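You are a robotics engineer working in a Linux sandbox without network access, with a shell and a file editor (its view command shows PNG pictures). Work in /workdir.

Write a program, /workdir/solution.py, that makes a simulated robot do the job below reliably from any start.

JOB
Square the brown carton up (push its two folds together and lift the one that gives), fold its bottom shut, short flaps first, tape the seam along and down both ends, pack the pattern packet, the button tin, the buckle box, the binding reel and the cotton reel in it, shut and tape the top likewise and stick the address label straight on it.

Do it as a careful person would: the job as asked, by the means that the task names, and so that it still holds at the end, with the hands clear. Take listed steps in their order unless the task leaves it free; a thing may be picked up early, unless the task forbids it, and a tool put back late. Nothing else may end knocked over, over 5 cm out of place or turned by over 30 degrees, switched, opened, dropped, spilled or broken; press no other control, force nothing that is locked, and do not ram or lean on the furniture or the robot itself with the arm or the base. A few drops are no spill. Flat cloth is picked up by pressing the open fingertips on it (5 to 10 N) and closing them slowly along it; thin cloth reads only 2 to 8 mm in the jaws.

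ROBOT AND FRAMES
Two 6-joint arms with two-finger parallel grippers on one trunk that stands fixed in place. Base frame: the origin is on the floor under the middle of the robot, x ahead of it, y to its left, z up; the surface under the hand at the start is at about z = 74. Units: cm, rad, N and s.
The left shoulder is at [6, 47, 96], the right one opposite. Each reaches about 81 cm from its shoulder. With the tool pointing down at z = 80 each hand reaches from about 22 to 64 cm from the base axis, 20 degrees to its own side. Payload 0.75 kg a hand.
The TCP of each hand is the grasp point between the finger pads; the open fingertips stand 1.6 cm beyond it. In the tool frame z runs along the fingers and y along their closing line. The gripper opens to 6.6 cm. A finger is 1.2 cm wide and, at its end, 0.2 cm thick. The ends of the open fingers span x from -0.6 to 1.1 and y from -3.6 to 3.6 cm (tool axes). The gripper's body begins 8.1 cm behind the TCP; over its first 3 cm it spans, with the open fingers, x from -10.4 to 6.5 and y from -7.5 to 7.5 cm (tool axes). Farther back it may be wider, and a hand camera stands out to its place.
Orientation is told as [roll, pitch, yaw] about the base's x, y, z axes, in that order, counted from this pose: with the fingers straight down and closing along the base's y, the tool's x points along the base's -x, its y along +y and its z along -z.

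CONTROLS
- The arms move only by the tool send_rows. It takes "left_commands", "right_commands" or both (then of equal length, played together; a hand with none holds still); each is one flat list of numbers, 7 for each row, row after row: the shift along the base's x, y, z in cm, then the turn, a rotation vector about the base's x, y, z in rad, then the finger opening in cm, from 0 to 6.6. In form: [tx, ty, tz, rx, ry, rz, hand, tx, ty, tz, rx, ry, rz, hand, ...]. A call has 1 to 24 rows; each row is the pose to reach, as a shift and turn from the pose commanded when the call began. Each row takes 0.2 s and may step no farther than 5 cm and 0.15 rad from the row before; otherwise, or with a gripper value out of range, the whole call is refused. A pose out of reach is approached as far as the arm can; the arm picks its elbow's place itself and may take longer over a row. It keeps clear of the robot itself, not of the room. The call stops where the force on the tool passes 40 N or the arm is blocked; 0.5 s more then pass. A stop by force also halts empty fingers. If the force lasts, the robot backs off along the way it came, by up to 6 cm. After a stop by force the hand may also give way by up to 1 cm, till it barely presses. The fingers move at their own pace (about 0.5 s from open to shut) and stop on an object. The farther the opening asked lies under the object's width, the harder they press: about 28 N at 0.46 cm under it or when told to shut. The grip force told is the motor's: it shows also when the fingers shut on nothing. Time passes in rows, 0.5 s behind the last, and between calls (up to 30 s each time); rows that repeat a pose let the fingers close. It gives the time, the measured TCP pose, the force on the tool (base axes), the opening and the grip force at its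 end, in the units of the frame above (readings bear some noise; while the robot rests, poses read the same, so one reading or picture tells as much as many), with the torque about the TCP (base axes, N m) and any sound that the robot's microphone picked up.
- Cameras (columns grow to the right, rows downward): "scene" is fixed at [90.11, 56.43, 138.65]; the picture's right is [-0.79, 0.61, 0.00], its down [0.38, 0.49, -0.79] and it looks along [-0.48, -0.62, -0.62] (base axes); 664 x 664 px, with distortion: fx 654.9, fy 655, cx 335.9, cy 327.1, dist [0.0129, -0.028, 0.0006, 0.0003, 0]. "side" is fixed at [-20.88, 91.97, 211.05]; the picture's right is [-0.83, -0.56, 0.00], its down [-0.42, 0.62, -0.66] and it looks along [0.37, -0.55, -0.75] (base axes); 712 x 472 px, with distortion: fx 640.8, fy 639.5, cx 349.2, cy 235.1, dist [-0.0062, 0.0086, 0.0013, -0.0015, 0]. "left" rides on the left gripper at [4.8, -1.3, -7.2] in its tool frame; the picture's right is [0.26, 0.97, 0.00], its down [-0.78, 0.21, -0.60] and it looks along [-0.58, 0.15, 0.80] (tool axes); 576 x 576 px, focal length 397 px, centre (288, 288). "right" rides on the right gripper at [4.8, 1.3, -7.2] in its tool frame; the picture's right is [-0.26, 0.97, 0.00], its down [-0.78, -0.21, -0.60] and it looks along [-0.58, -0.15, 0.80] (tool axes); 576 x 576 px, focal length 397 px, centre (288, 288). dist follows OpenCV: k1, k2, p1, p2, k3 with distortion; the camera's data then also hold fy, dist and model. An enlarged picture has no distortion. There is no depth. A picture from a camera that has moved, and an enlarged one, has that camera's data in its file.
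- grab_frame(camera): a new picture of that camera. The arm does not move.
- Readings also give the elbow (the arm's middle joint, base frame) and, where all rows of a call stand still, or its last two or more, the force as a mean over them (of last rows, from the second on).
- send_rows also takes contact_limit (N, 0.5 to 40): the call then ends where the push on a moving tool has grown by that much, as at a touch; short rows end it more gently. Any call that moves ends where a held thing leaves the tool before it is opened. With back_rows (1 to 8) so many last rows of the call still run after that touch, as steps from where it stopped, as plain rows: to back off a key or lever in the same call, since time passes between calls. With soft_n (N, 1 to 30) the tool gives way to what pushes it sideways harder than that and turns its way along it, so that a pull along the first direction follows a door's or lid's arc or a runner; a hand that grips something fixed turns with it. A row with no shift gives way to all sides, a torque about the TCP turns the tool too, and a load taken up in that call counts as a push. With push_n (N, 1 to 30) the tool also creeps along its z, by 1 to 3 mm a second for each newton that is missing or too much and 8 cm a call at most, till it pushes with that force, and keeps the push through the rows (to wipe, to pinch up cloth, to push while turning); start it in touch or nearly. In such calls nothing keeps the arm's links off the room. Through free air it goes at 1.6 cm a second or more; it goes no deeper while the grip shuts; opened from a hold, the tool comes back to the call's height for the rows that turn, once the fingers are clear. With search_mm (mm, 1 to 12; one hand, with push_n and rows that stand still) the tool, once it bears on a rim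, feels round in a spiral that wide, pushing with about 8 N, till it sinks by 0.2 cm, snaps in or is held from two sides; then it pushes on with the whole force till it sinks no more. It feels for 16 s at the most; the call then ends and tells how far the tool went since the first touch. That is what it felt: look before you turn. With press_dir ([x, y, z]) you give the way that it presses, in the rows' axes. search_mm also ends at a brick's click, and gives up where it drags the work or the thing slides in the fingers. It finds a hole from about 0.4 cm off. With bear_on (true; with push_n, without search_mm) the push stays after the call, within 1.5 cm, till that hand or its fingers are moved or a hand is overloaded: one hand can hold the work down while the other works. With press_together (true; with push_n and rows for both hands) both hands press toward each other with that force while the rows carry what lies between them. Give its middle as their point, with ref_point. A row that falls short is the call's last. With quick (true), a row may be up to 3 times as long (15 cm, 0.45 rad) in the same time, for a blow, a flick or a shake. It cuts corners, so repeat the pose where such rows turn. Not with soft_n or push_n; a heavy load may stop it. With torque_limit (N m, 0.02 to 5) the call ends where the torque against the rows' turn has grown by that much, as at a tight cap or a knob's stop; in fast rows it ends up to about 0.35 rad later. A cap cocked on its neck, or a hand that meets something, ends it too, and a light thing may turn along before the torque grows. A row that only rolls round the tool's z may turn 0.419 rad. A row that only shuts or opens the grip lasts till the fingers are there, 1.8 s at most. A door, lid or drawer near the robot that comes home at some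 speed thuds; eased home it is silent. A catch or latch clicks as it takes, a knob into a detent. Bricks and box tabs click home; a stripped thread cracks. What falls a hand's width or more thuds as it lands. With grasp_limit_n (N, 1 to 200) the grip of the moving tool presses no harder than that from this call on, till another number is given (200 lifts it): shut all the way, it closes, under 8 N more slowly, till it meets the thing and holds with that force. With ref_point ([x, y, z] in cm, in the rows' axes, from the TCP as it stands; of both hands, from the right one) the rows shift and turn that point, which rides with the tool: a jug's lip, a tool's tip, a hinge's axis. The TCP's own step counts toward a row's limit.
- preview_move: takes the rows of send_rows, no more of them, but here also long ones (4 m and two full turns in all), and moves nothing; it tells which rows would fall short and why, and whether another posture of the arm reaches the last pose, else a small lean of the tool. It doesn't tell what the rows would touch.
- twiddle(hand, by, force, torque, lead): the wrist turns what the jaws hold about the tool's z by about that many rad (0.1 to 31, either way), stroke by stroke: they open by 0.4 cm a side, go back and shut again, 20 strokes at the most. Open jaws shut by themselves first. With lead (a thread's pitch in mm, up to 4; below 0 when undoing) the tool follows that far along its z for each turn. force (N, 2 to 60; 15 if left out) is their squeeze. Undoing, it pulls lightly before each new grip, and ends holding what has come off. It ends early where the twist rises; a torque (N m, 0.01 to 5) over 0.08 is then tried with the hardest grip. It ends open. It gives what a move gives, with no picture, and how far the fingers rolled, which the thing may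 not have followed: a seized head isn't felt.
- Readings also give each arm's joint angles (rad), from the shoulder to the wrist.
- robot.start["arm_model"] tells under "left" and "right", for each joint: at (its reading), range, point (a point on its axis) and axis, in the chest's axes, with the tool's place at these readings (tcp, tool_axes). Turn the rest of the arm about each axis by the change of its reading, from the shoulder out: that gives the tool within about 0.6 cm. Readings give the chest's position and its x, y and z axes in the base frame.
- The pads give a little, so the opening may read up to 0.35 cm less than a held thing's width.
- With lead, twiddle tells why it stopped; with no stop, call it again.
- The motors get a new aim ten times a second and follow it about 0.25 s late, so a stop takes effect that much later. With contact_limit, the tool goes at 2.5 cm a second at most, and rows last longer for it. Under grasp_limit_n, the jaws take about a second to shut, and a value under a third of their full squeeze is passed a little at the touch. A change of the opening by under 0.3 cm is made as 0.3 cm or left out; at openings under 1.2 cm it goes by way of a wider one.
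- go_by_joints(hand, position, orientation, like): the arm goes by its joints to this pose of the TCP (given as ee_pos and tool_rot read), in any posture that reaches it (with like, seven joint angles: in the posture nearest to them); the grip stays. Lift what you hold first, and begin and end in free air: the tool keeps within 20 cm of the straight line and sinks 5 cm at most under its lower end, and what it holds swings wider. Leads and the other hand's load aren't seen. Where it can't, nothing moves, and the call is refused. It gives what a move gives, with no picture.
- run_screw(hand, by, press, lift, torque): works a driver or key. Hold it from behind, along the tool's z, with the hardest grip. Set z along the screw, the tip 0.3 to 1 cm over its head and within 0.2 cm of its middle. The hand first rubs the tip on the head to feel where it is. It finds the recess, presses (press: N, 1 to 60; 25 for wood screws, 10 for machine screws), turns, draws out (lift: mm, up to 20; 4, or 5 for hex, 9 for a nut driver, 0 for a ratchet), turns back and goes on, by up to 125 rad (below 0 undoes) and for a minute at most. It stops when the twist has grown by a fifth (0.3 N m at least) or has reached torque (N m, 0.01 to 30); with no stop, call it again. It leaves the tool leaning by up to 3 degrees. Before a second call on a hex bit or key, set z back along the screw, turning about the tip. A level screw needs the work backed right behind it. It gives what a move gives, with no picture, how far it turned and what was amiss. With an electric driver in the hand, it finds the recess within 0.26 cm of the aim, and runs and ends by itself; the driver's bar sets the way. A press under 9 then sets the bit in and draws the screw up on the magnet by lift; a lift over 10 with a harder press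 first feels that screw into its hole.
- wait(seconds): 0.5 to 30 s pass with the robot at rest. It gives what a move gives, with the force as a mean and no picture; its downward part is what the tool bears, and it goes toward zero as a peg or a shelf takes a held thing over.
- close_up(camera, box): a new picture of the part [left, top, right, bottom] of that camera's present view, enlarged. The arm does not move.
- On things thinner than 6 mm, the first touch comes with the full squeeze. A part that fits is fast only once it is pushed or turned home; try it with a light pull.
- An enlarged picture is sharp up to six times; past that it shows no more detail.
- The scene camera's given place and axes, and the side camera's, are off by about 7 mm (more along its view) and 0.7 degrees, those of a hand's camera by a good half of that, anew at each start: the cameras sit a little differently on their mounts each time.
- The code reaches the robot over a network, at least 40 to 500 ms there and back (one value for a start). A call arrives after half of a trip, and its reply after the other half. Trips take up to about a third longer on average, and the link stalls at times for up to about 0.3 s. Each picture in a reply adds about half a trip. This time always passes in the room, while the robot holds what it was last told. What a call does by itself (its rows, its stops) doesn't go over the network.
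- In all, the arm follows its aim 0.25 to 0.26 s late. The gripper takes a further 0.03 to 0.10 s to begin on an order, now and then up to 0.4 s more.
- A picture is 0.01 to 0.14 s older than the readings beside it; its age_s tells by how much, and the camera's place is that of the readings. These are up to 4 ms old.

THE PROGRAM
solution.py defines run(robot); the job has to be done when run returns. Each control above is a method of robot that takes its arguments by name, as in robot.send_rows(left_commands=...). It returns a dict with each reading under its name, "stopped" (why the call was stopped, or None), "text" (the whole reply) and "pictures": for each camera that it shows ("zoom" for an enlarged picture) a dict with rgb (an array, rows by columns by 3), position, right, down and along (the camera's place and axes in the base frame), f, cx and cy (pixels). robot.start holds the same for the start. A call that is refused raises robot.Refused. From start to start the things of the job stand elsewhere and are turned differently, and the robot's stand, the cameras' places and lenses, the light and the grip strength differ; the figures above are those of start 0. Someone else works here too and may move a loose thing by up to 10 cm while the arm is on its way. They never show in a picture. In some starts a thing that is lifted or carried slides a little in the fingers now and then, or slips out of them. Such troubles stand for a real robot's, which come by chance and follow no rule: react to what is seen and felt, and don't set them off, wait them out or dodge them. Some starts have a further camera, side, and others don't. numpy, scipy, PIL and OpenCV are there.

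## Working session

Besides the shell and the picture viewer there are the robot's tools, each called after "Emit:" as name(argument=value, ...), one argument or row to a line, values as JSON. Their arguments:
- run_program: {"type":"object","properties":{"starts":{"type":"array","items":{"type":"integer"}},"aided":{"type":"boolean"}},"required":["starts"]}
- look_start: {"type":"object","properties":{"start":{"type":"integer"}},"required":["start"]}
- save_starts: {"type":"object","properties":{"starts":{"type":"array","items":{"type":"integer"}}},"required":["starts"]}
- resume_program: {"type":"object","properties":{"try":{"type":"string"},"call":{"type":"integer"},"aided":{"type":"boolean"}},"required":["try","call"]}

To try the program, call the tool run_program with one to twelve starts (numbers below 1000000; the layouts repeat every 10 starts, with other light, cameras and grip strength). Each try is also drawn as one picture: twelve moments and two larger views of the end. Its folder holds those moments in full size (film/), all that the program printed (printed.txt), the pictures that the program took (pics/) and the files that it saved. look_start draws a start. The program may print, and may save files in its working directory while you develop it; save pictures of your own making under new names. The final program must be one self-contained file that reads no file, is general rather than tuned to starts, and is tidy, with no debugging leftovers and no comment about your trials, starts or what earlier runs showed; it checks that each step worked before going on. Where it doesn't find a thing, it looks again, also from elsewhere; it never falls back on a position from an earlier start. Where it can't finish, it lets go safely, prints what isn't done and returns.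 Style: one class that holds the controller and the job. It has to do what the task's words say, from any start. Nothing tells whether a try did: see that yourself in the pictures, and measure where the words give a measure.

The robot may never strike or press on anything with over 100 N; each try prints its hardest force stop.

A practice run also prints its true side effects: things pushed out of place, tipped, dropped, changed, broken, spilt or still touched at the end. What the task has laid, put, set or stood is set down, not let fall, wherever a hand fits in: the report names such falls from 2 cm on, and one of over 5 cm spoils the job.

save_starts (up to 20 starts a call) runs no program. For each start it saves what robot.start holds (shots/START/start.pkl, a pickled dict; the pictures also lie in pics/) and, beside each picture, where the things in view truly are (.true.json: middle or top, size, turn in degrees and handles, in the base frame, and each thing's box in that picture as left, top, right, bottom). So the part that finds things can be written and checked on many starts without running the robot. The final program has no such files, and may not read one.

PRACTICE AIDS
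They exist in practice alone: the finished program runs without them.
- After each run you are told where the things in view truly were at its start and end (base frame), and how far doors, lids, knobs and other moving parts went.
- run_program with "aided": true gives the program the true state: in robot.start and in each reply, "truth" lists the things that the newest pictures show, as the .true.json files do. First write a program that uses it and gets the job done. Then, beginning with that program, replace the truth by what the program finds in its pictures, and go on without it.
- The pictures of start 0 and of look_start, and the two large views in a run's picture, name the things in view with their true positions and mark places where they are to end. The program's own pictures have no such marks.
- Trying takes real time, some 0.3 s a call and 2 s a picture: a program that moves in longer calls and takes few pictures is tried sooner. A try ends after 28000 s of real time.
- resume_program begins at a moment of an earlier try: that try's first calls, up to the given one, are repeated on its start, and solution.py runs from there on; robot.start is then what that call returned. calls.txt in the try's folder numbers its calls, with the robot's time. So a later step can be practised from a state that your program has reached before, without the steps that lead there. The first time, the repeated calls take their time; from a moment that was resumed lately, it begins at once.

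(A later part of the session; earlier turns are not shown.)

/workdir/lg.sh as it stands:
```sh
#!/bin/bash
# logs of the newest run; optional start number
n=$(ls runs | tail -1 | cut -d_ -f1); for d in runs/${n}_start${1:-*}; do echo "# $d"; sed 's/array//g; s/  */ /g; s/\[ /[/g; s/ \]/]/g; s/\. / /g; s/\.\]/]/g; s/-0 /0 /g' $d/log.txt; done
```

Emit:
run_program(
  starts=[245,247,250,255,257,260],
  aided=true,
)

```text
start 245: the program ran to its end; ended at 652 s after 425 calls; force stops 0; side effects: none; picture: runs/080_start245/film.png
truly, at the start (base frame, cm): brown carton middle [37.2, 15.5, 74.2], turned -90.0 degrees; pattern packet middle [43.7, 44.4, 75.9], turned 98.0 degrees; brown carton inside top [32.7, 15.5, 81.8], turned -90.0 degrees; button tin middle [53.2, 40.4, 76.1], turned 94.0 degrees; buckle box middle [52.6, 49.4, 76.0], turned 86.0 degrees; binding reel middle [61.7, 41.0, 76.0], turned 94.0 degrees; cotton reel middle [61.2, 50.0, 77.4], turned 94.0 degrees; address label middle [51.3, -39.7, 82.4], turned -91.0 degrees; brown carton back bottom flap middle [28.2, 0.5, 75.1], turned to 0.0 degrees (shut 90.0, open 0.0); brown carton back wall middle [37.1, 0.5, 75.1], turned to 178.0 degrees (shut 90.0, open 0.0); brown carton front bottom flap middle [28.3, 15.5, 74.2], turned to 0.0 degrees (shut 90.0, open 0.0); brown carton left bottom flap middle [28.7, 19.0, 74.8], turned to 0.0 degrees (shut 90.0, open 0.0); brown carton left wall middle [37.2, 19.0, 74.8], turned to 2.0 degrees (shut 90.0, open 0.0); brown carton back top flap middle [46.0, 0.4, 75.1], turned to 0.0 degrees (shut 90.0, open 0.0); brown carton front top flap middle [46.1, 15.4, 74.2], turned to 0.0 degrees (shut 90.0, open 0.0); brown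 carton left top flap middle [45.7, 18.9, 74.8], turned to 0.0 degrees (shut 90.0, open 0.0)
truly, at the end (base frame, cm): brown carton middle [34.7, -11.8, 86.6], turned -28.0 degrees; pattern packet middle [43.7, 44.4, 75.9], turned 98.0 degrees; brown carton inside top [38.3, -5.0, 91.1], turned -28.0 degrees; button tin middle [53.2, 40.4, 76.1], turned 94.0 degrees; buckle box middle [52.6, 49.4, 76.0], turned 86.0 degrees; binding reel middle [61.7, 41.0, 76.0], turned 94.0 degrees; cotton reel middle [61.2, 50.0, 77.4], turned 94.0 degrees; address label middle [51.3, -39.7, 82.4], turned -91.0 degrees; label feeder middle [53.9, -39.8, 78.6], turned -91.0 degrees; goods board middle [54.5, 45.0, 74.4], turned 94.0 degrees; packing tool board middle [48.8, -32.9, 74.4], turned -91.0 degrees; red tape gun middle [48.7, -26.6, 77.8], turned 11.0 degrees
truly, parts that move: brown carton back bottom flap turns from 90 (shut) to 0 (open) degrees: 0 at the start, -5.7 to 90.3 on the way, 90.3 at the end; brown carton back wall turns from 90 (shut) to 0 (open) degrees: 178 at the start, 45 to 178 on the way, 92.6 at the end; brown carton front bottom flap turns from 90 (shut) to 0 (open) degrees: 0 at the start, 0 to 90.3 on the way, 90.3 at the end; brown carton left bottom flap turns from 90 (shut) to 0 (open) degrees: 0 at the start, 0 to 127.5 on the way, 90 at the end; brown carton left wall turns from 90 (shut) to 0 (open) degrees: 2 at the start, 2 to 135 on the way, 87.4 at the end; brown carton back top flap turns from 90 (shut) to 0 (open) degrees: 0 at the start, -4 to 2 on the way, 1.2 at the end; brown carton front top flap turns from 90 (shut) to 0 (open) degrees: 0 at the start, -0.5 to 7.1 on the way, 0.3 at the end; brown carton left top flap turns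 from 90 (shut) to 0 (open) degrees: 0 at the start, 0 to 0 on the way, 0 at the end

start 247: the program ran to its end; ended at 524 s after 340 calls; force stops 0; side effects: none; picture: runs/080_start247/film.png
truly, at the start (base frame, cm): brown carton middle [39.0, 0.1, 74.2], turned -99.0 degrees; pattern packet middle [54.8, 49.2, 75.9], turned -7.0 degrees; brown carton inside top [34.6, 0.8, 81.8], turned -99.0 degrees; button tin middle [48.7, 41.0, 76.1], turned -11.0 degrees; buckle box middle [57.6, 39.4, 76.0], turned -19.0 degrees; binding reel middle [47.2, 32.6, 76.0], turned -11.0 degrees; cotton reel middle [56.0, 30.9, 77.4], turned -11.0 degrees; address label middle [46.8, -48.1, 82.4], turned -90.0 degrees; brown carton back wall middle [36.7, -14.7, 75.1], turned to 178.0 degrees (shut 90.0, open 0.0); brown carton back bottom flap middle [27.9, -13.3, 75.1], turned to 0.0 degrees (shut 90.0, open 0.0); brown carton front bottom flap middle [30.2, 1.5, 74.2], turned to 0.0 degrees (shut 90.0, open 0.0); brown carton left wall middle [39.5, 3.6, 74.8], turned to 2.0 degrees (shut 90.0, open 0.0); brown carton left bottom flap middle [31.1, 4.9, 74.8], turned to 0.0 degrees (shut 90.0, open 0.0); brown carton back top flap middle [45.5, -16.0, 75.1], turned to 0.0 degrees (shut 90.0, open 0.0); brown carton front top flap middle [47.7, -1.2, 74.2], turned to 0.0 degrees (shut 90.0, open 0.0); brown carton left top flap middle [47.9, 2.3, 74.8], turned to 0.0 degrees (shut 90.0, open 0.0)
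truly, at the end (base frame, cm): brown carton middle [34.8, -11.2, 86.6], turned -29.0 degrees; pattern packet middle [54.8, 49.2, 75.9], turned -7.0 degrees; brown carton inside top [38.5, -4.5, 91.1], turned -29.0 degrees; button tin middle [48.7, 41.0, 76.1], turned -11.0 degrees; buckle box middle [57.6, 39.4, 76.0], turned -19.0 degrees; binding reel middle [47.2, 32.6, 76.0], turned -11.0 degrees; cotton reel middle [56.0, 30.9, 77.4], turned -11.0 degrees; address label middle [46.8, -48.1, 82.4], turned -90.0 degrees; label feeder middle [49.4, -48.2, 78.6], turned -90.0 degrees; packing tool board middle [44.4, -41.3, 74.4], turned -90.0 degrees; red tape gun middle [44.4, -35.5, 77.8], turned 7.0 degrees; goods board middle [52.9, 38.6, 74.4], turned -11.0 degrees
truly, parts that move: brown carton back wall turns from 90 (shut) to 0 (open) degrees: 178 at the start, 45 to 178 on the way, 92.6 at the end; brown carton back bottom flap turns from 90 (shut) to 0 (open) degrees: 0 at the start, -6.4 to 90.3 on the way, 90.3 at the end; brown carton front bottom flap turns from 90 (shut) to 0 (open) degrees: 0 at the start, -1.7 to 90.3 on the way, 90.2 at the end; brown carton left wall turns from 90 (shut) to 0 (open) degrees: 2 at the start, 2 to 135 on the way, 87.4 at the end; brown carton left bottom flap turns from 90 (shut) to 0 (open) degrees: 0 at the start, 0 to 127.4 on the way, 89.9 at the end; brown carton back top flap turns from 90 (shut) to 0 (open) degrees: 0 at the start, -3.4 to 2.8 on the way, 1.1 at the end; brown carton front top flap turns from 90 (shut) to 0 (open) degrees: 0 at the start, 0 to 4 on the way, 0.4 at the end; brown carton left top flap turns from 90 (shut) to 0 (open) degrees: 0 at the start, 0 to 0 on the way, 0 at the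 end

start 250: the program ran to its end; ended at 567 s after 326 calls; force stops 0; side effects: none; picture: runs/080_start250/film.png
truly, at the start (base frame, cm): brown carton middle [40.7, -2.8, 74.2], turned -97.0 degrees; pattern packet middle [46.2, 17.1, 75.9], turned -180.0 degrees; brown carton inside top [36.2, -2.3, 81.8], turned -97.0 degrees; button tin middle [51.3, 26.0, 76.1], turned 176.0 degrees; buckle box middle [42.3, 26.6, 76.0], turned 168.0 degrees; binding reel middle [51.9, 34.6, 76.0], turned 176.0 degrees; cotton reel middle [42.9, 35.2, 77.4], turned 176.0 degrees; address label middle [48.9, -53.2, 82.4], turned -94.0 degrees; brown carton front bottom flap middle [31.8, -1.8, 74.2], turned to 0.0 degrees (shut 90.0, open 0.0); brown carton left bottom flap middle [32.6, 1.6, 74.8], turned to 0.0 degrees (shut 90.0, open 0.0); brown carton back bottom flap middle [30.1, -16.7, 75.1], turned to 0.0 degrees (shut 90.0, open 0.0); brown carton left wall middle [41.1, 0.6, 74.8], turned to 2.0 degrees (shut 90.0, open 0.0); brown carton back wall middle [39.0, -17.7, 75.1], turned to 178.0 degrees (shut 90.0, open 0.0); brown carton front top flap middle [49.5, -3.9, 74.2], turned to 0.0 degrees (shut 90.0, open 0.0); brown carton left top flap middle [49.5, -0.3, 74.8], turned to 0.0 degrees (shut 90.0, open 0.0); goods board middle [46.9, 27.9, 74.4], turned 176.0 degrees
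truly, at the end (base frame, cm): brown carton middle [35.7, -11.2, 86.6], turned -30.0 degrees; pattern packet middle [46.2, 17.1, 75.9], turned -180.0 degrees; brown carton inside top [39.5, -4.6, 91.1], turned -30.0 degrees; button tin middle [51.3, 26.0, 76.1], turned 176.0 degrees; buckle box middle [42.3, 26.6, 76.0], turned 168.0 degrees; binding reel middle [51.9, 34.6, 76.0], turned 176.0 degrees; cotton reel middle [42.9, 35.2, 77.4], turned 176.0 degrees; address label middle [48.9, -53.2, 82.4], turned -94.0 degrees; label feeder middle [51.5, -53.4, 78.6], turned -94.0 degrees; red tape gun middle [47.6, -40.5, 77.8], turned 1.0 degrees; packing tool board middle [47.0, -46.2, 74.4], turned -94.0 degrees; goods board middle [46.9, 27.9, 74.4], turned 176.0 degrees
truly, parts that move: brown carton front bottom flap turns from 90 (shut) to 0 (open) degrees: 0 at the start, -0.7 to 90.4 on the way, 90.3 at the end; brown carton left bottom flap turns from 90 (shut) to 0 (open) degrees: 0 at the start, 0 to 127.3 on the way, 90 at the end; brown carton back bottom flap turns from 90 (shut) to 0 (open) degrees: 0 at the start, -6.1 to 90.3 on the way, 90.3 at the end; brown carton left wall turns from 90 (shut) to 0 (open) degrees: 2 at the start, 2 to 135 on the way, 87.4 at the end; brown carton back wall turns from 90 (shut) to 0 (open) degrees: 178 at the start, 45 to 178 on the way, 92.6 at the end; brown carton front top flap turns from 90 (shut) to 0 (open) degrees: 0 at the start, 0 to 7.3 on the way, 0.5 at the end; brown carton left top flap turns from 90 (shut) to 0 (open) degrees: 0 at the start, 0 to 1 on the way, 0.8 at the end; brown carton back top flap turns from 90 (shut) to 0 (open) degrees: 0 at the start, -3.2 to 1.3 on the way, 1.3 at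 the end

start 255: the program ran to its end; ended at 448 s after 242 calls; force stops 0; side effects: none; picture: runs/080_start255/film.png
truly, at the start (base frame, cm): brown carton middle [37.2, 15.5, 74.2], turned -90.0 degrees; pattern packet middle [43.7, 44.4, 75.9], turned 98.0 degrees; brown carton inside top [32.7, 15.5, 81.8], turned -90.0 degrees; button tin middle [53.2, 40.4, 76.1], turned 94.0 degrees; buckle box middle [52.6, 49.4, 76.0], turned 86.0 degrees; binding reel middle [61.7, 41.0, 76.0], turned 94.0 degrees; cotton reel middle [61.2, 50.0, 77.4], turned 94.0 degrees; address label middle [51.3, -39.7, 82.4], turned -91.0 degrees; brown carton back bottom flap middle [28.2, 0.5, 75.1], turned to 0.0 degrees (shut 90.0, open 0.0); brown carton back wall middle [37.1, 0.5, 75.1], turned to 178.0 degrees (shut 90.0, open 0.0); brown carton front bottom flap middle [28.3, 15.5, 74.2], turned to 0.0 degrees (shut 90.0, open 0.0); brown carton left bottom flap middle [28.7, 19.0, 74.8], turned to 0.0 degrees (shut 90.0, open 0.0); brown carton left wall middle [37.2, 19.0, 74.8], turned to 2.0 degrees (shut 90.0, open 0.0); brown carton back top flap middle [46.0, 0.4, 75.1], turned to 0.0 degrees (shut 90.0, open 0.0); brown carton front top flap middle [46.1, 15.4, 74.2], turned to 0.0 degrees (shut 90.0, open 0.0); brown carton left top flap middle [45.7, 18.9, 74.8], turned to 0.0 degrees (shut 90.0, open 0.0)
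truly, at the end (base frame, cm): brown carton middle [35.0, -11.4, 86.6], turned -31.0 degrees; pattern packet middle [43.7, 44.4, 75.9], turned 98.0 degrees; brown carton inside top [38.9, -4.9, 91.1], turned -31.0 degrees; button tin middle [53.2, 40.4, 76.1], turned 94.0 degrees; buckle box middle [52.6, 49.4, 76.0], turned 86.0 degrees; binding reel middle [61.7, 41.0, 76.0], turned 94.0 degrees; cotton reel middle [61.2, 50.0, 77.4], turned 94.0 degrees; address label middle [51.3, -39.7, 82.4], turned -91.0 degrees; label feeder middle [53.9, -39.8, 78.6], turned -91.0 degrees; packing tool board middle [48.8, -32.9, 74.4], turned -91.0 degrees; goods board middle [54.5, 45.0, 74.4], turned 94.0 degrees; red tape gun middle [48.8, -26.8, 77.8], turned 10.0 degrees
truly, parts that move: brown carton back bottom flap turns from 90 (shut) to 0 (open) degrees: 0 at the start, -6 to 90.3 on the way, 90.3 at the end; brown carton back wall turns from 90 (shut) to 0 (open) degrees: 178 at the start, 45 to 178 on the way, 92.6 at the end; brown carton front bottom flap turns from 90 (shut) to 0 (open) degrees: 0 at the start, -1.2 to 90.3 on the way, 90.3 at the end; brown carton left bottom flap turns from 90 (shut) to 0 (open) degrees: 0 at the start, 0 to 127.9 on the way, 90 at the end; brown carton left wall turns from 90 (shut) to 0 (open) degrees: 2 at the start, 2 to 135 on the way, 87.4 at the end; brown carton back top flap turns from 90 (shut) to 0 (open) degrees: 0 at the start, -3 to 1.8 on the way, 1.4 at the end; brown carton front top flap turns from 90 (shut) to 0 (open) degrees: 0 at the start, -0.7 to 7.2 on the way, 0.3 at the end; brown carton left top flap turns from 90 (shut) to 0 (open) degrees: 0 at the start, 0 to 0 on the way, 0 at the end

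start 257: the program ran to its end; ended at 475 s after 251 calls; force stops 0; side effects: none; picture: runs/080_start257/film.png
truly, at the start (base frame, cm): brown carton middle [39.0, 0.2, 74.2], turned -99.0 degrees; pattern packet middle [54.8, 49.3, 75.9], turned -6.0 degrees; brown carton inside top [34.6, 0.8, 81.8], turned -99.0 degrees; button tin middle [48.7, 41.0, 76.1], turned -10.0 degrees; buckle box middle [57.6, 39.4, 76.0], turned -18.0 degrees; binding reel middle [47.1, 32.6, 76.0], turned -10.0 degrees; cotton reel middle [56.0, 30.9, 77.4], turned -10.0 degrees; address label middle [46.8, -48.1, 82.4], turned -90.0 degrees; goods board middle [52.8, 38.6, 74.4], turned -10.0 degrees; brown carton left bottom flap middle [31.1, 4.9, 74.8], turned to 0.0 degrees (shut 90.0, open 0.0); brown carton front bottom flap middle [30.2, 1.5, 74.2], turned to 0.0 degrees (shut 90.0, open 0.0); brown carton back bottom flap middle [27.9, -13.3, 75.1], turned to 0.0 degrees (shut 90.0, open 0.0); brown carton left wall middle [39.5, 3.6, 74.8], turned to 2.0 degrees (shut 90.0, open 0.0); brown carton back wall middle [36.7, -14.7, 75.1], turned to 178.0 degrees (shut 90.0, open 0.0); brown carton left top flap middle [47.9, 2.3, 74.8], turned to 0.0 degrees (shut 90.0, open 0.0); brown carton front top flap middle [47.7, -1.2, 74.2], turned to 0.0 degrees (shut 90.0, open 0.0)
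truly, at the end (base frame, cm): brown carton middle [35.3, -11.5, 86.6], turned -30.0 degrees; pattern packet middle [54.8, 49.3, 75.9], turned -6.0 degrees; brown carton inside top [39.1, -4.8, 91.1], turned -30.0 degrees; button tin middle [48.7, 41.0, 76.1], turned -10.0 degrees; buckle box middle [57.6, 39.4, 76.0], turned -18.0 degrees; binding reel middle [47.1, 32.6, 76.0], turned -10.0 degrees; cotton reel middle [56.0, 30.9, 77.4], turned -10.0 degrees; address label middle [46.8, -48.1, 82.4], turned -90.0 degrees; label feeder middle [49.4, -48.1, 78.6], turned -90.0 degrees; packing tool board middle [44.4, -41.3, 74.4], turned -90.0 degrees; red tape gun middle [44.5, -35.3, 77.8], turned 9.0 degrees; goods board middle [52.8, 38.6, 74.4], turned -10.0 degrees
truly, parts that move: brown carton left bottom flap turns from 90 (shut) to 0 (open) degrees: 0 at the start, 0 to 127 on the way, 90 at the end; brown carton front bottom flap turns from 90 (shut) to 0 (open) degrees: 0 at the start, -1.2 to 90.3 on the way, 90.2 at the end; brown carton back bottom flap turns from 90 (shut) to 0 (open) degrees: 0 at the start, -6.6 to 90.3 on the way, 90.3 at the end; brown carton left wall turns from 90 (shut) to 0 (open) degrees: 2 at the start, 2 to 135 on the way, 87.4 at the end; brown carton back wall turns from 90 (shut) to 0 (open) degrees: 178 at the start, 45 to 178 on the way, 92.6 at the end; brown carton left top flap turns from 90 (shut) to 0 (open) degrees: 0 at the start, 0 to 0 on the way, 0 at the end; brown carton front top flap turns from 90 (shut) to 0 (open) degrees: 0 at the start, 0 to 5.7 on the way, 0.3 at the end; brown carton back top flap turns from 90 (shut) to 0 (open) degrees: 0 at the start, -2.8 to 1.8 on the way, 1.6 at the end

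start 260: the program ran to its end; ended at 400 s after 250 calls; force stops 0; side effects: none; picture: runs/080_start260/film.png
truly, at the start (base frame, cm): brown carton middle [40.7, -2.8, 74.2], turned -97.0 degrees; pattern packet middle [46.2, 17.1, 75.9], turned -180.0 degrees; brown carton inside top [36.2, -2.3, 81.8], turned -97.0 degrees; button tin middle [51.3, 26.0, 76.1], turned 176.0 degrees; buckle box middle [42.3, 26.6, 76.0], turned 168.0 degrees; binding reel middle [51.9, 34.6, 76.0], turned 176.0 degrees; cotton reel middle [42.9, 35.2, 77.4], turned 176.0 degrees; address label middle [48.9, -53.2, 82.4], turned -94.0 degrees; brown carton back bottom flap middle [30.1, -16.7, 75.1], turned to 0.0 degrees (shut 90.0, open 0.0); brown carton back wall middle [39.0, -17.7, 75.1], turned to 178.0 degrees (shut 90.0, open 0.0); brown carton front bottom flap middle [31.8, -1.8, 74.2], turned to 0.0 degrees (shut 90.0, open 0.0); brown carton left bottom flap middle [32.6, 1.6, 74.8], turned to 0.0 degrees (shut 90.0, open 0.0); brown carton back top flap middle [47.8, -18.7, 75.1], turned to 0.0 degrees (shut 90.0, open 0.0); brown carton left wall middle [41.1, 0.6, 74.8], turned to 2.0 degrees (shut 90.0, open 0.0); brown carton front top flap middle [49.5, -3.9, 74.2], turned to 0.0 degrees (shut 90.0, open 0.0); brown carton left top flap middle [49.5, -0.3, 74.8], turned to 0.0 degrees (shut 90.0, open 0.0)
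truly, at the end (base frame, cm): brown carton middle [34.6, -11.4, 86.6], turned -31.0 degrees; pattern packet middle [46.2, 17.1, 75.9], turned -180.0 degrees; brown carton inside top [38.6, -4.8, 91.1], turned -31.0 degrees; button tin middle [51.3, 26.0, 76.1], turned 176.0 degrees; buckle box middle [42.3, 26.6, 76.0], turned 168.0 degrees; binding reel middle [51.9, 34.6, 76.0], turned 176.0 degrees; cotton reel middle [42.9, 35.2, 77.4], turned 176.0 degrees; address label middle [48.9, -53.2, 82.4], turned -94.0 degrees; label feeder middle [51.5, -53.4, 78.6], turned -94.0 degrees; red tape gun middle [47.2, -40.7, 77.8], turned 1.0 degrees; packing tool board middle [47.0, -46.2, 74.4], turned -94.0 degrees
truly, parts that move: brown carton back bottom flap turns from 90 (shut) to 0 (open) degrees: 0 at the start, -5.9 to 90.3 on the way, 90.3 at the end; brown carton back wall turns from 90 (shut) to 0 (open) degrees: 178 at the start, 45 to 178 on the way, 92.6 at the end; brown carton front bottom flap turns from 90 (shut) to 0 (open) degrees: 0 at the start, -1.6 to 90.3 on the way, 90.3 at the end; brown carton left bottom flap turns from 90 (shut) to 0 (open) degrees: 0 at the start, 0 to 127.4 on the way, 90 at the end; brown carton back top flap turns from 90 (shut) to 0 (open) degrees: 0 at the start, -3.7 to 1.7 on the way, 1.2 at the end; brown carton left wall turns from 90 (shut) to 0 (open) degrees: 2 at the start, 2 to 135 on the way, 87.4 at the end; brown carton front top flap turns from 90 (shut) to 0 (open) degrees: 0 at the start, 0 to 6.8 on the way, 0.6 at the end; brown carton left top flap turns from 90 (shut) to 0 (open) degrees: 0 at the start, 0 to 0.6 on the way, 0.5 at the end
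```

```bash
cd /workdir; for s in 245 247 250 255 257 260; do echo "== $s"; ./lg.sh $s | grep -A400 "DROP" | grep -E "DROP|draw|gun gap|TROUBLE|tape heard|!!| tape |fit .*gun" | cut -c1-230; done
```

```text
== 245
#147 DROP right row 7/10 tips [45.8 -28.8 90.7]
#154 search tape gun [52 -25.5 45] 0.37
#156 search tape gun [52 -25.5 45] 0.74
#160 fit [52.3 -25.6 43.8 78] v3 0.04 L63 gun err[0 0.3 0.2] tilt 0/0 yaw 42.0
#166 draw gap 2.23 q [0.4 0.7 1.5 0 1 -0.4] re[-0.1 0 -0.1]F[-3 -2 3] th=88 B[f90 b90 l90] C[39.1 -6.7 86.6] y152
#168 drawn gap 2.17 q [0.4 0.5 1.8 0 0.8 0.2] re[0 -0.1 -0.1]F[9 4 -4] th=88 B[f90 b90 l90] C[39.1 -6.7 86.6] y152
#173 search tape gun [51.5 -23 25] 0.35
#175 search tape gun [48 -26.5 15] 0.71
#180 fit [48.6 -26.2 13.7 78] v3 0.04 L68 gun err[0.1 0.3 0.2] tilt 0/0 yaw 12.0
#185 fit [48.5 -26.4 13 77.7] v3 0.03 L53 gun err[0 0.1 -0.1] tilt 0/0 yaw 12.0
#187 gun gap 2.19 q [0.5 0.5 2.4 -2.7 0.5 -0.2]
#191 fit [52.3 0.3 0.2] v3 0.04 L54 gun err[-0.1 0.1 -0.2] tilt 11/9 yaw 14.0
#196 fit [54.1 0.3 -0.1] v3 0.12 L34 gun err[-0.1 -0.2 -0] tilt 90/90 yaw 149.0
 !! #233 roll:1483 heard:snap
#237 TROUBLE in pass ops[0]) > -0.45:
 raise RuntimeError("the tape gun does not follow the carton")
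RuntimeError: the tape gun does not follow the carton
#246 fit [45.5 -1.4 -0.6] v3 0.08 L31 gun err[0 0.5 0.1] tilt 16/13 yaw 6.0
#255 tape heard False
#262 fit [48.8 -26.6 11.2 78] v3 0.04 L72 gun err[0.1 0.3 0.2] tilt 0/0 yaw 9.0
#267 fit [48.8 -26.8 10.5 77.8] v3 0.03 L53 gun err[0 0.1 -0] tilt 0/0 yaw 9.0
#269 gun gap 2.21 q [0.6 0.5 2.3 -2.6 0.5 -0.3]
#273 fit [52.2 0.2 0.2] v3 0.03 L54 gun err[-0.1 0 -0.1] tilt 11/9 yaw 11.0
#278 fit [53.5 0.2 -0.1] v3 0.12 L36 gun err[-0.1 -0.3 -0.1] tilt 90/90 yaw 149.0
 !! #303 roll:1483 heard:snap
 !! #309 roll:1483 heard:snap
#320 fit [50 -0.6 -0.7] v3 0.09 L28 gun err[0.1 0.4 0.3] tilt 12/11 yaw 6.0
#329 tape heard True
#337 tape [([2.2, 2.1]), ([9.8, 9.9, 10.3, 9.9, 10.2, 9.7, 9.7, 10 , 9.6, 9.8, 10.3, 9.8, 10.2, 0.3, 0.2, 0.1, 0.2], dtype=float32), ([0.9, 13.9])]
#344 fit [48.8 -26.6 11.5 77.9] v3 0.04 L72 gun err[0 0.2 0.1] tilt 0/0 yaw 10.0
#349 fit [48.8 -26.6 11 77.8] v3 0.03 L54 gun err[0 0.2 0] tilt 0/0 yaw 10.0
#351 gun gap 2.19 q [0.6 0.5 2.3 -2.6 0.5 -0.2]
#355 fit [50.9 0.1 0] v3 0.02 L52 gun err[-0.1 0 -0.2] tilt 12/11 yaw 12.0
#360 fit [52.2 0.1 -0.2] v3 0.11 L37 gun err[-0.1 -0.2 -0.1] tilt 90/91 yaw 147.0
 !! #385 roll:1483 heard:snap
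#402 fit [46.1 -0.7 -0.8] v3 0.15 L19 gun err[0 0.7 0.1] tilt 16/15 yaw 4.0
#411 tape heard True
#419 tape [([2.1, 2.1]), ([10.3, 9.9, 10 , 10.2, 10.1, 9.6, 9.9, 9.9, 9.8, 9.8, 10.3, 10.1, 10.3, 0.2, 0.3, 0.2, 0.2], dtype=float32), ([0.8, 14.3])]
TROUBLE tape the bottom RuntimeError('the tape does not cover the seam and both ends') ['tape:1609']
== 247
#149 DROP right row 7/10 tips [41.2 -37.4 90.4]
#156 search tape gun [48.5 -34 45] 0.45
#160 fit [48.9 -34.5 45.8 77.9] v3 0.03 L93 gun err[-0.3 0 0.1] tilt 0/0 yaw 44.0
#166 draw gap 2.21 q [0.2 0.5 1.8 0 0.8 -0.6] re[0.1 0.2 0.1]F[1 0 6] th=88 B[f90 b90 l90] C[39.1 -6 86.6] y152
#168 drawn gap 2.18 q [0.3 0.4 2.1 0 0.7 0.1] re[0.3 -0.1 0.1]F[8 1 -2] th=88 B[f90 b90 l90] C[39.1 -6 86.6] y152
#173 search tape gun [44 -35 10] 0.39
#175 search tape gun [44 -35 10] 0.64
#180 fit [44.1 -35.2 13.3 77.9] v3 0.03 L88 gun err[-0.1 -0.1 0.1] tilt 0/0 yaw 12.0
#184 fit [44.1 -35.2 13.5 77.9] v3 0.06 L71 gun err[-0.1 -0.1 0.1] tilt 0/0 yaw 12.0
#186 gun gap 2.21 q [0.4 0.4 2.6 -2.9 0.7 -0]
#190 fit [54.9 -0.1 -0.2] v3 0.03 L57 gun err[-0.3 -0.3 -0.1] tilt 8/10 yaw 7.0
#195 fit [53.9 -0.2 -0.3] v3 0.12 L36 gun err[0.1 0.1 0.2] tilt 88/87 yaw 166.0
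 !! #225 roll:1483 heard:snap
 !! #233 roll:1483 heard:snap
#241 fit [50.5 -1 -0.4] v3 0.07 L52 gun err[-0.1 0.1 0.2] tilt 11/10 yaw 3.0
#250 tape heard True
#258 tape [([4.3, 2.6]), ([9.3, 9.8, 9.6, 9.7, 9.5, 9.3, 9.2, 9 , 8.9, 9.2, 9.4, 9.3, 8.8, 9.4, 9.2, 8.7, 0.2], dtype=float32), ([0.9, 8.1])]
#265 fit [44.1 -35.4 9.5 77.9] v3 0.02 L95 gun err[-0.1 0 0.1] tilt 0/0 yaw 8.0
#270 fit [44.1 -35.5 9.5 77.8] v3 0.03 L75 gun err[-0.1 -0.1 0] tilt 0/0 yaw 8.0
#272 gun gap 2.18 q [0.3 0.4 2.6 -2.9 0.7 -0]
#276 fit [51.6 0 -0.3] v3 0.04 L53 gun err[-0.2 -0.2 -0.1] tilt 12/13 yaw 8.0
#281 fit [50.3 -0.3 -0.3] v3 0.09 L38 gun err[0.1 0.1 0.3] tilt 88/88 yaw 163.0
 !! #315 roll:1483 heard:snap
#323 fit [49.8 -0.7 -0.5] v3 0.06 L51 gun err[-0.1 0.1 0.2] tilt 12/11 yaw 3.0
#332 tape heard True
#340 tape [([3.7, 2.8]), ([9.2, 9.4, 9.7, 9.4, 9.7, 9 , 9.2, 9.3, 8.8, 9 , 9.3, 8.8, 9 , 9.2, 9 , 9 , 9], dtype=float32), ([9 , 8.3])]
== 250
#144 DROP right row 8/10 tips [43.8 -42.5 90.6]
#151 search tape gun [51.5 -41.5 30] 0.60
#155 fit [51.6 -40.8 33.8 78] v3 0.04 L88 gun err[-0.5 0 0.2] tilt 0/0 yaw 32.0
#162 draw gap 2.2 q [0.1 0.5 1.8 0 0.8 -0.5] re[-0.1 0 -0.1]F[0 -1 3] th=87 B[f90 b90 l90] C[39.2 -5.6 86.6] y149
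#164 drawn gap 2.17 q [0.1 0.4 2 0 0.7 -0] re[-0.1 -0.1 -0.2]F[8 0 -5] th=87 B[f90 b90 l90] C[39.2 -5.6 86.6] y149
#169 search tape gun [47 -40.5 5] 0.60
#174 fit [46.9 -40.2 9 78] v3 0.02 L79 gun err[-0.4 -0.2 0.2] tilt 0/0 yaw 7.0
#179 fit [46.9 -40.2 9.3 78] v3 0.04 L63 gun err[-0.4 -0.2 0.2] tilt 0/0 yaw 7.0
#181 gun gap 2.17 q [0.2 0.4 2.6 -3 0.6 -0]
#185 fit [50.9 -0.1 0.3] v3 0.03 L48 gun err[-0.3 -0.5 -0.2] tilt 12/9 yaw 2.0
#190 fit [50.5 -0.1 0.4] v3 0.09 L33 gun err[0 0.1 0.3] tilt 88/92 yaw 140.0
 !! #228 roll:1483 heard:snap
#236 fit [52.9 -1.5 0.3] v3 0.07 L26 gun err[-0.4 -0.4 -0.1] tilt 9/3 yaw 2.0
#245 tape heard False
#252 fit [47 -40.4 4.6 78] v3 0.03 L85 gun err[-0.4 -0.2 0.2] tilt 0/0 yaw 3.0
#257 fit [47 -40.4 4.8 78] v3 0.04 L67 gun err[-0.4 -0.2 0.2] tilt 0/0 yaw 3.0
#259 gun gap 2.17 q [0.2 0.4 2.6 -3 0.6 -0]
#263 fit [52.9 0.2 0.7] v3 0.04 L41 gun err[-0.4 -0.5 -0.2] tilt 10/7 yaw 3.0
#268 fit [52.8 0.2 0.8] v3 0.08 L34 gun err[-0.1 0.1 0.3] tilt 89/92 yaw 135.0
 !! #301 roll:1483 heard:snap
#309 fit [55.3 -0.2 0.3] v3 0.04 L26 gun err[-0.4 -0.3 -0.1] tilt 6/6 yaw 1.0
#318 tape heard True
#326 tape [([2.5, 2.3]), ([8.6, 9 , 9.5, 9.1, 9 , 8.9, 8.8, 8.9, 6.4, 6.7, 7.1, 6.9, 6.8, 8.5, 8.4, 8.4, 8.3], dtype=float32), ([7.8, 7.5])]
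== 255
#138 DROP right row 7/10 tips [45.4 -28.9 90.6]
#145 search tape gun [52 -28 35] 0.75
#149 fit [52.3 -28.3 36.6 77.8] v3 0.03 L80 gun err[-0.4 0.2 -0] tilt 0/0 yaw 35.0
#155 draw gap 2.16 q [0.3 0.6 1.6 0 0.9 -0.3] re[0.1 0.5 0.2]F[2 1 6] th=87 B[f90 b90 l90] C[39.3 -6.3 86.6] y150
#157 drawn gap 2.16 q [0.4 0.5 1.8 0 0.8 0.2] re[0.4 -0.1 0.2]F[8 3 -2] th=87 B[f90 b90 l90] C[39.3 -6.3 86.6] y150
#162 search tape gun [48 -26.5 10] 0.69
#167 fit [48.3 -26.8 12.2 77.7] v3 0.03 L83 gun err[-0.3 0.1 -0.1] tilt 0/0 yaw 11.0
#172 fit [48.3 -26.8 11.9 77.6] v3 0.04 L74 gun err[-0.3 0 -0.2] tilt 0/0 yaw 11.0
#174 gun gap 2.16 q [0.5 0.5 2.4 -2.6 0.5 -0.2]
#178 fit [51.9 0.3 0.3] v3 0.04 L47 gun err[-0.5 -0.2 -0.3] tilt 12/10 yaw 13.0
#183 fit [50.8 -0.5 -0.1] v3 0.14 L33 gun err[0.2 -0.2 0.1] tilt 88/90 yaw 149.0
 !! #216 roll:1483 heard:snap
#225 fit [52.3 -0.5 -0.2] v3 0.10 L32 gun err[-0.2 0.1 0.1] tilt 10/9 yaw 8.0
#234 tape heard True
#242 tape [([2.4, 2.5]), ([9 , 9.1, 9.4, 8.9, 9 , 9.1, 8.7, 9.2, 8.9, 8.3, 8.5, 8.5, 8.8, 8.7, 8.7, 8.9, 8.5], dtype=float32), ([8.5, 7.4])]
== 257
#146 DROP right row 7/10 tips [41 -37.3 90.6]
#153 search tape gun [46 -34 45] 0.77
#157 fit [46 -33.1 46.8 78] v3 0.03 L83 gun err[-0.2 0.4 0.2] tilt 0/0 yaw 45.0
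#164 draw gap 2.17 q [0.3 0.5 1.9 0 0.8 -0.6] re[0.1 0.1 -0.2]F[0 1 6] th=87 B[f90 b90 l90] C[39.4 -6.1 86.6] y150
#166 drawn gap 2.17 q [0.3 0.4 2.1 0 0.7 0.1] re[0.2 0.1 -0.1]F[7 2 -5] th=87 B[f90 b90 l90] C[39.4 -6.1 86.6] y150
#171 search tape gun [44 -34.5 10] 0.81
#176 fit [43.7 -34.9 12.1 77.8] v3 0.03 L81 gun err[-0.4 0.1 -0] tilt 0/0 yaw 11.0
#181 fit [43.7 -34.9 12.9 77.8] v3 0.05 L59 gun err[-0.4 0.1 0] tilt 0/0 yaw 11.0
#183 gun gap 2.17 q [0.4 0.4 2.6 -2.9 0.7 -0]
#187 fit [52.2 0 0.4] v3 0.02 L51 gun err[-0.3 -0.1 -0.3] tilt 11/9 yaw 8.0
#192 fit [52.5 -0.2 0.1] v3 0.15 L27 gun err[-0.1 -0.2 0.1] tilt 89/90 yaw 148.0
 !! #225 roll:1483 heard:snap
#234 fit [53.7 -0.4 -0] v3 0.05 L52 gun err[-0.3 0.1 0.2] tilt 8/8 yaw 6.0
#243 tape heard True
#251 tape [([3.5, 3.2]), ([9.4, 9.3, 9.4, 9.7, 9.5, 9.1, 8.8, 8.8, 8.6, 8.3, 7.8, 7.4, 9.1, 9.1, 8.5, 8.3, 8.1], dtype=float32), ([12.5, 12.6])]
== 260
#146 DROP right row 7/10 tips [44.1 -42.7 90.6]
#153 search tape gun [50 -39.5 30] 0.63
#157 fit [50.4 -39.4 32.1 77.7] v3 0.02 L106 gun err[-0.4 -0.1 -0.1] tilt 0/0 yaw 30.0
#163 draw gap 2.18 q [0.1 0.5 1.8 0 0.8 -0.5] re[0.1 0.1 -0]F[-1 0 4] th=87 B[f90 b90 l90] C[38.8 -6.1 86.6] y149
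#165 drawn gap 2.17 q [0.1 0.4 2 0 0.7 -0] re[0.2 0 0]F[8 0 -4] th=87 B[f90 b90 l90] C[38.8 -6.1 86.6] y149
#170 search tape gun [47 -40 5] 0.60
#175 fit [47.1 -40 9.4 77.7] v3 0.02 L99 gun err[-0.3 -0.2 -0.1] tilt 0/0 yaw 7.0
#180 fit [47 -40 9.9 77.8] v3 0.04 L71 gun err[-0.3 -0.2 -0] tilt 0/0 yaw 7.0
#182 gun gap 2.17 q [0.2 0.4 2.6 -3 0.6 -0]
#186 fit [52.3 -0.2 0.5] v3 0.06 L51 gun err[0 -0.5 -0.6] tilt 11/9 yaw 2.0
#191 fit [54.9 -0.3 0.1] v3 0.08 L50 gun err[0.2 0.1 0.3] tilt 91/91 yaw 145.0
 !! #224 roll:1483 heard:snap
#233 fit [53.2 -0.4 0.1] v3 0.13 L34 gun err[-0.1 -0.2 -0.1] tilt 9/8 yaw -2.0
#242 tape heard True
#250 tape [([2.4, 2]), ([9.6, 10 , 10.1, 9.8, 9.8, 10 , 9.9, 10.2, 9.6, 9.2, 8.9, 8.6, 8.9, 8.7, 8.1, 8.2, 8.4], dtype=float32), ([10.5, 10.5])]
```

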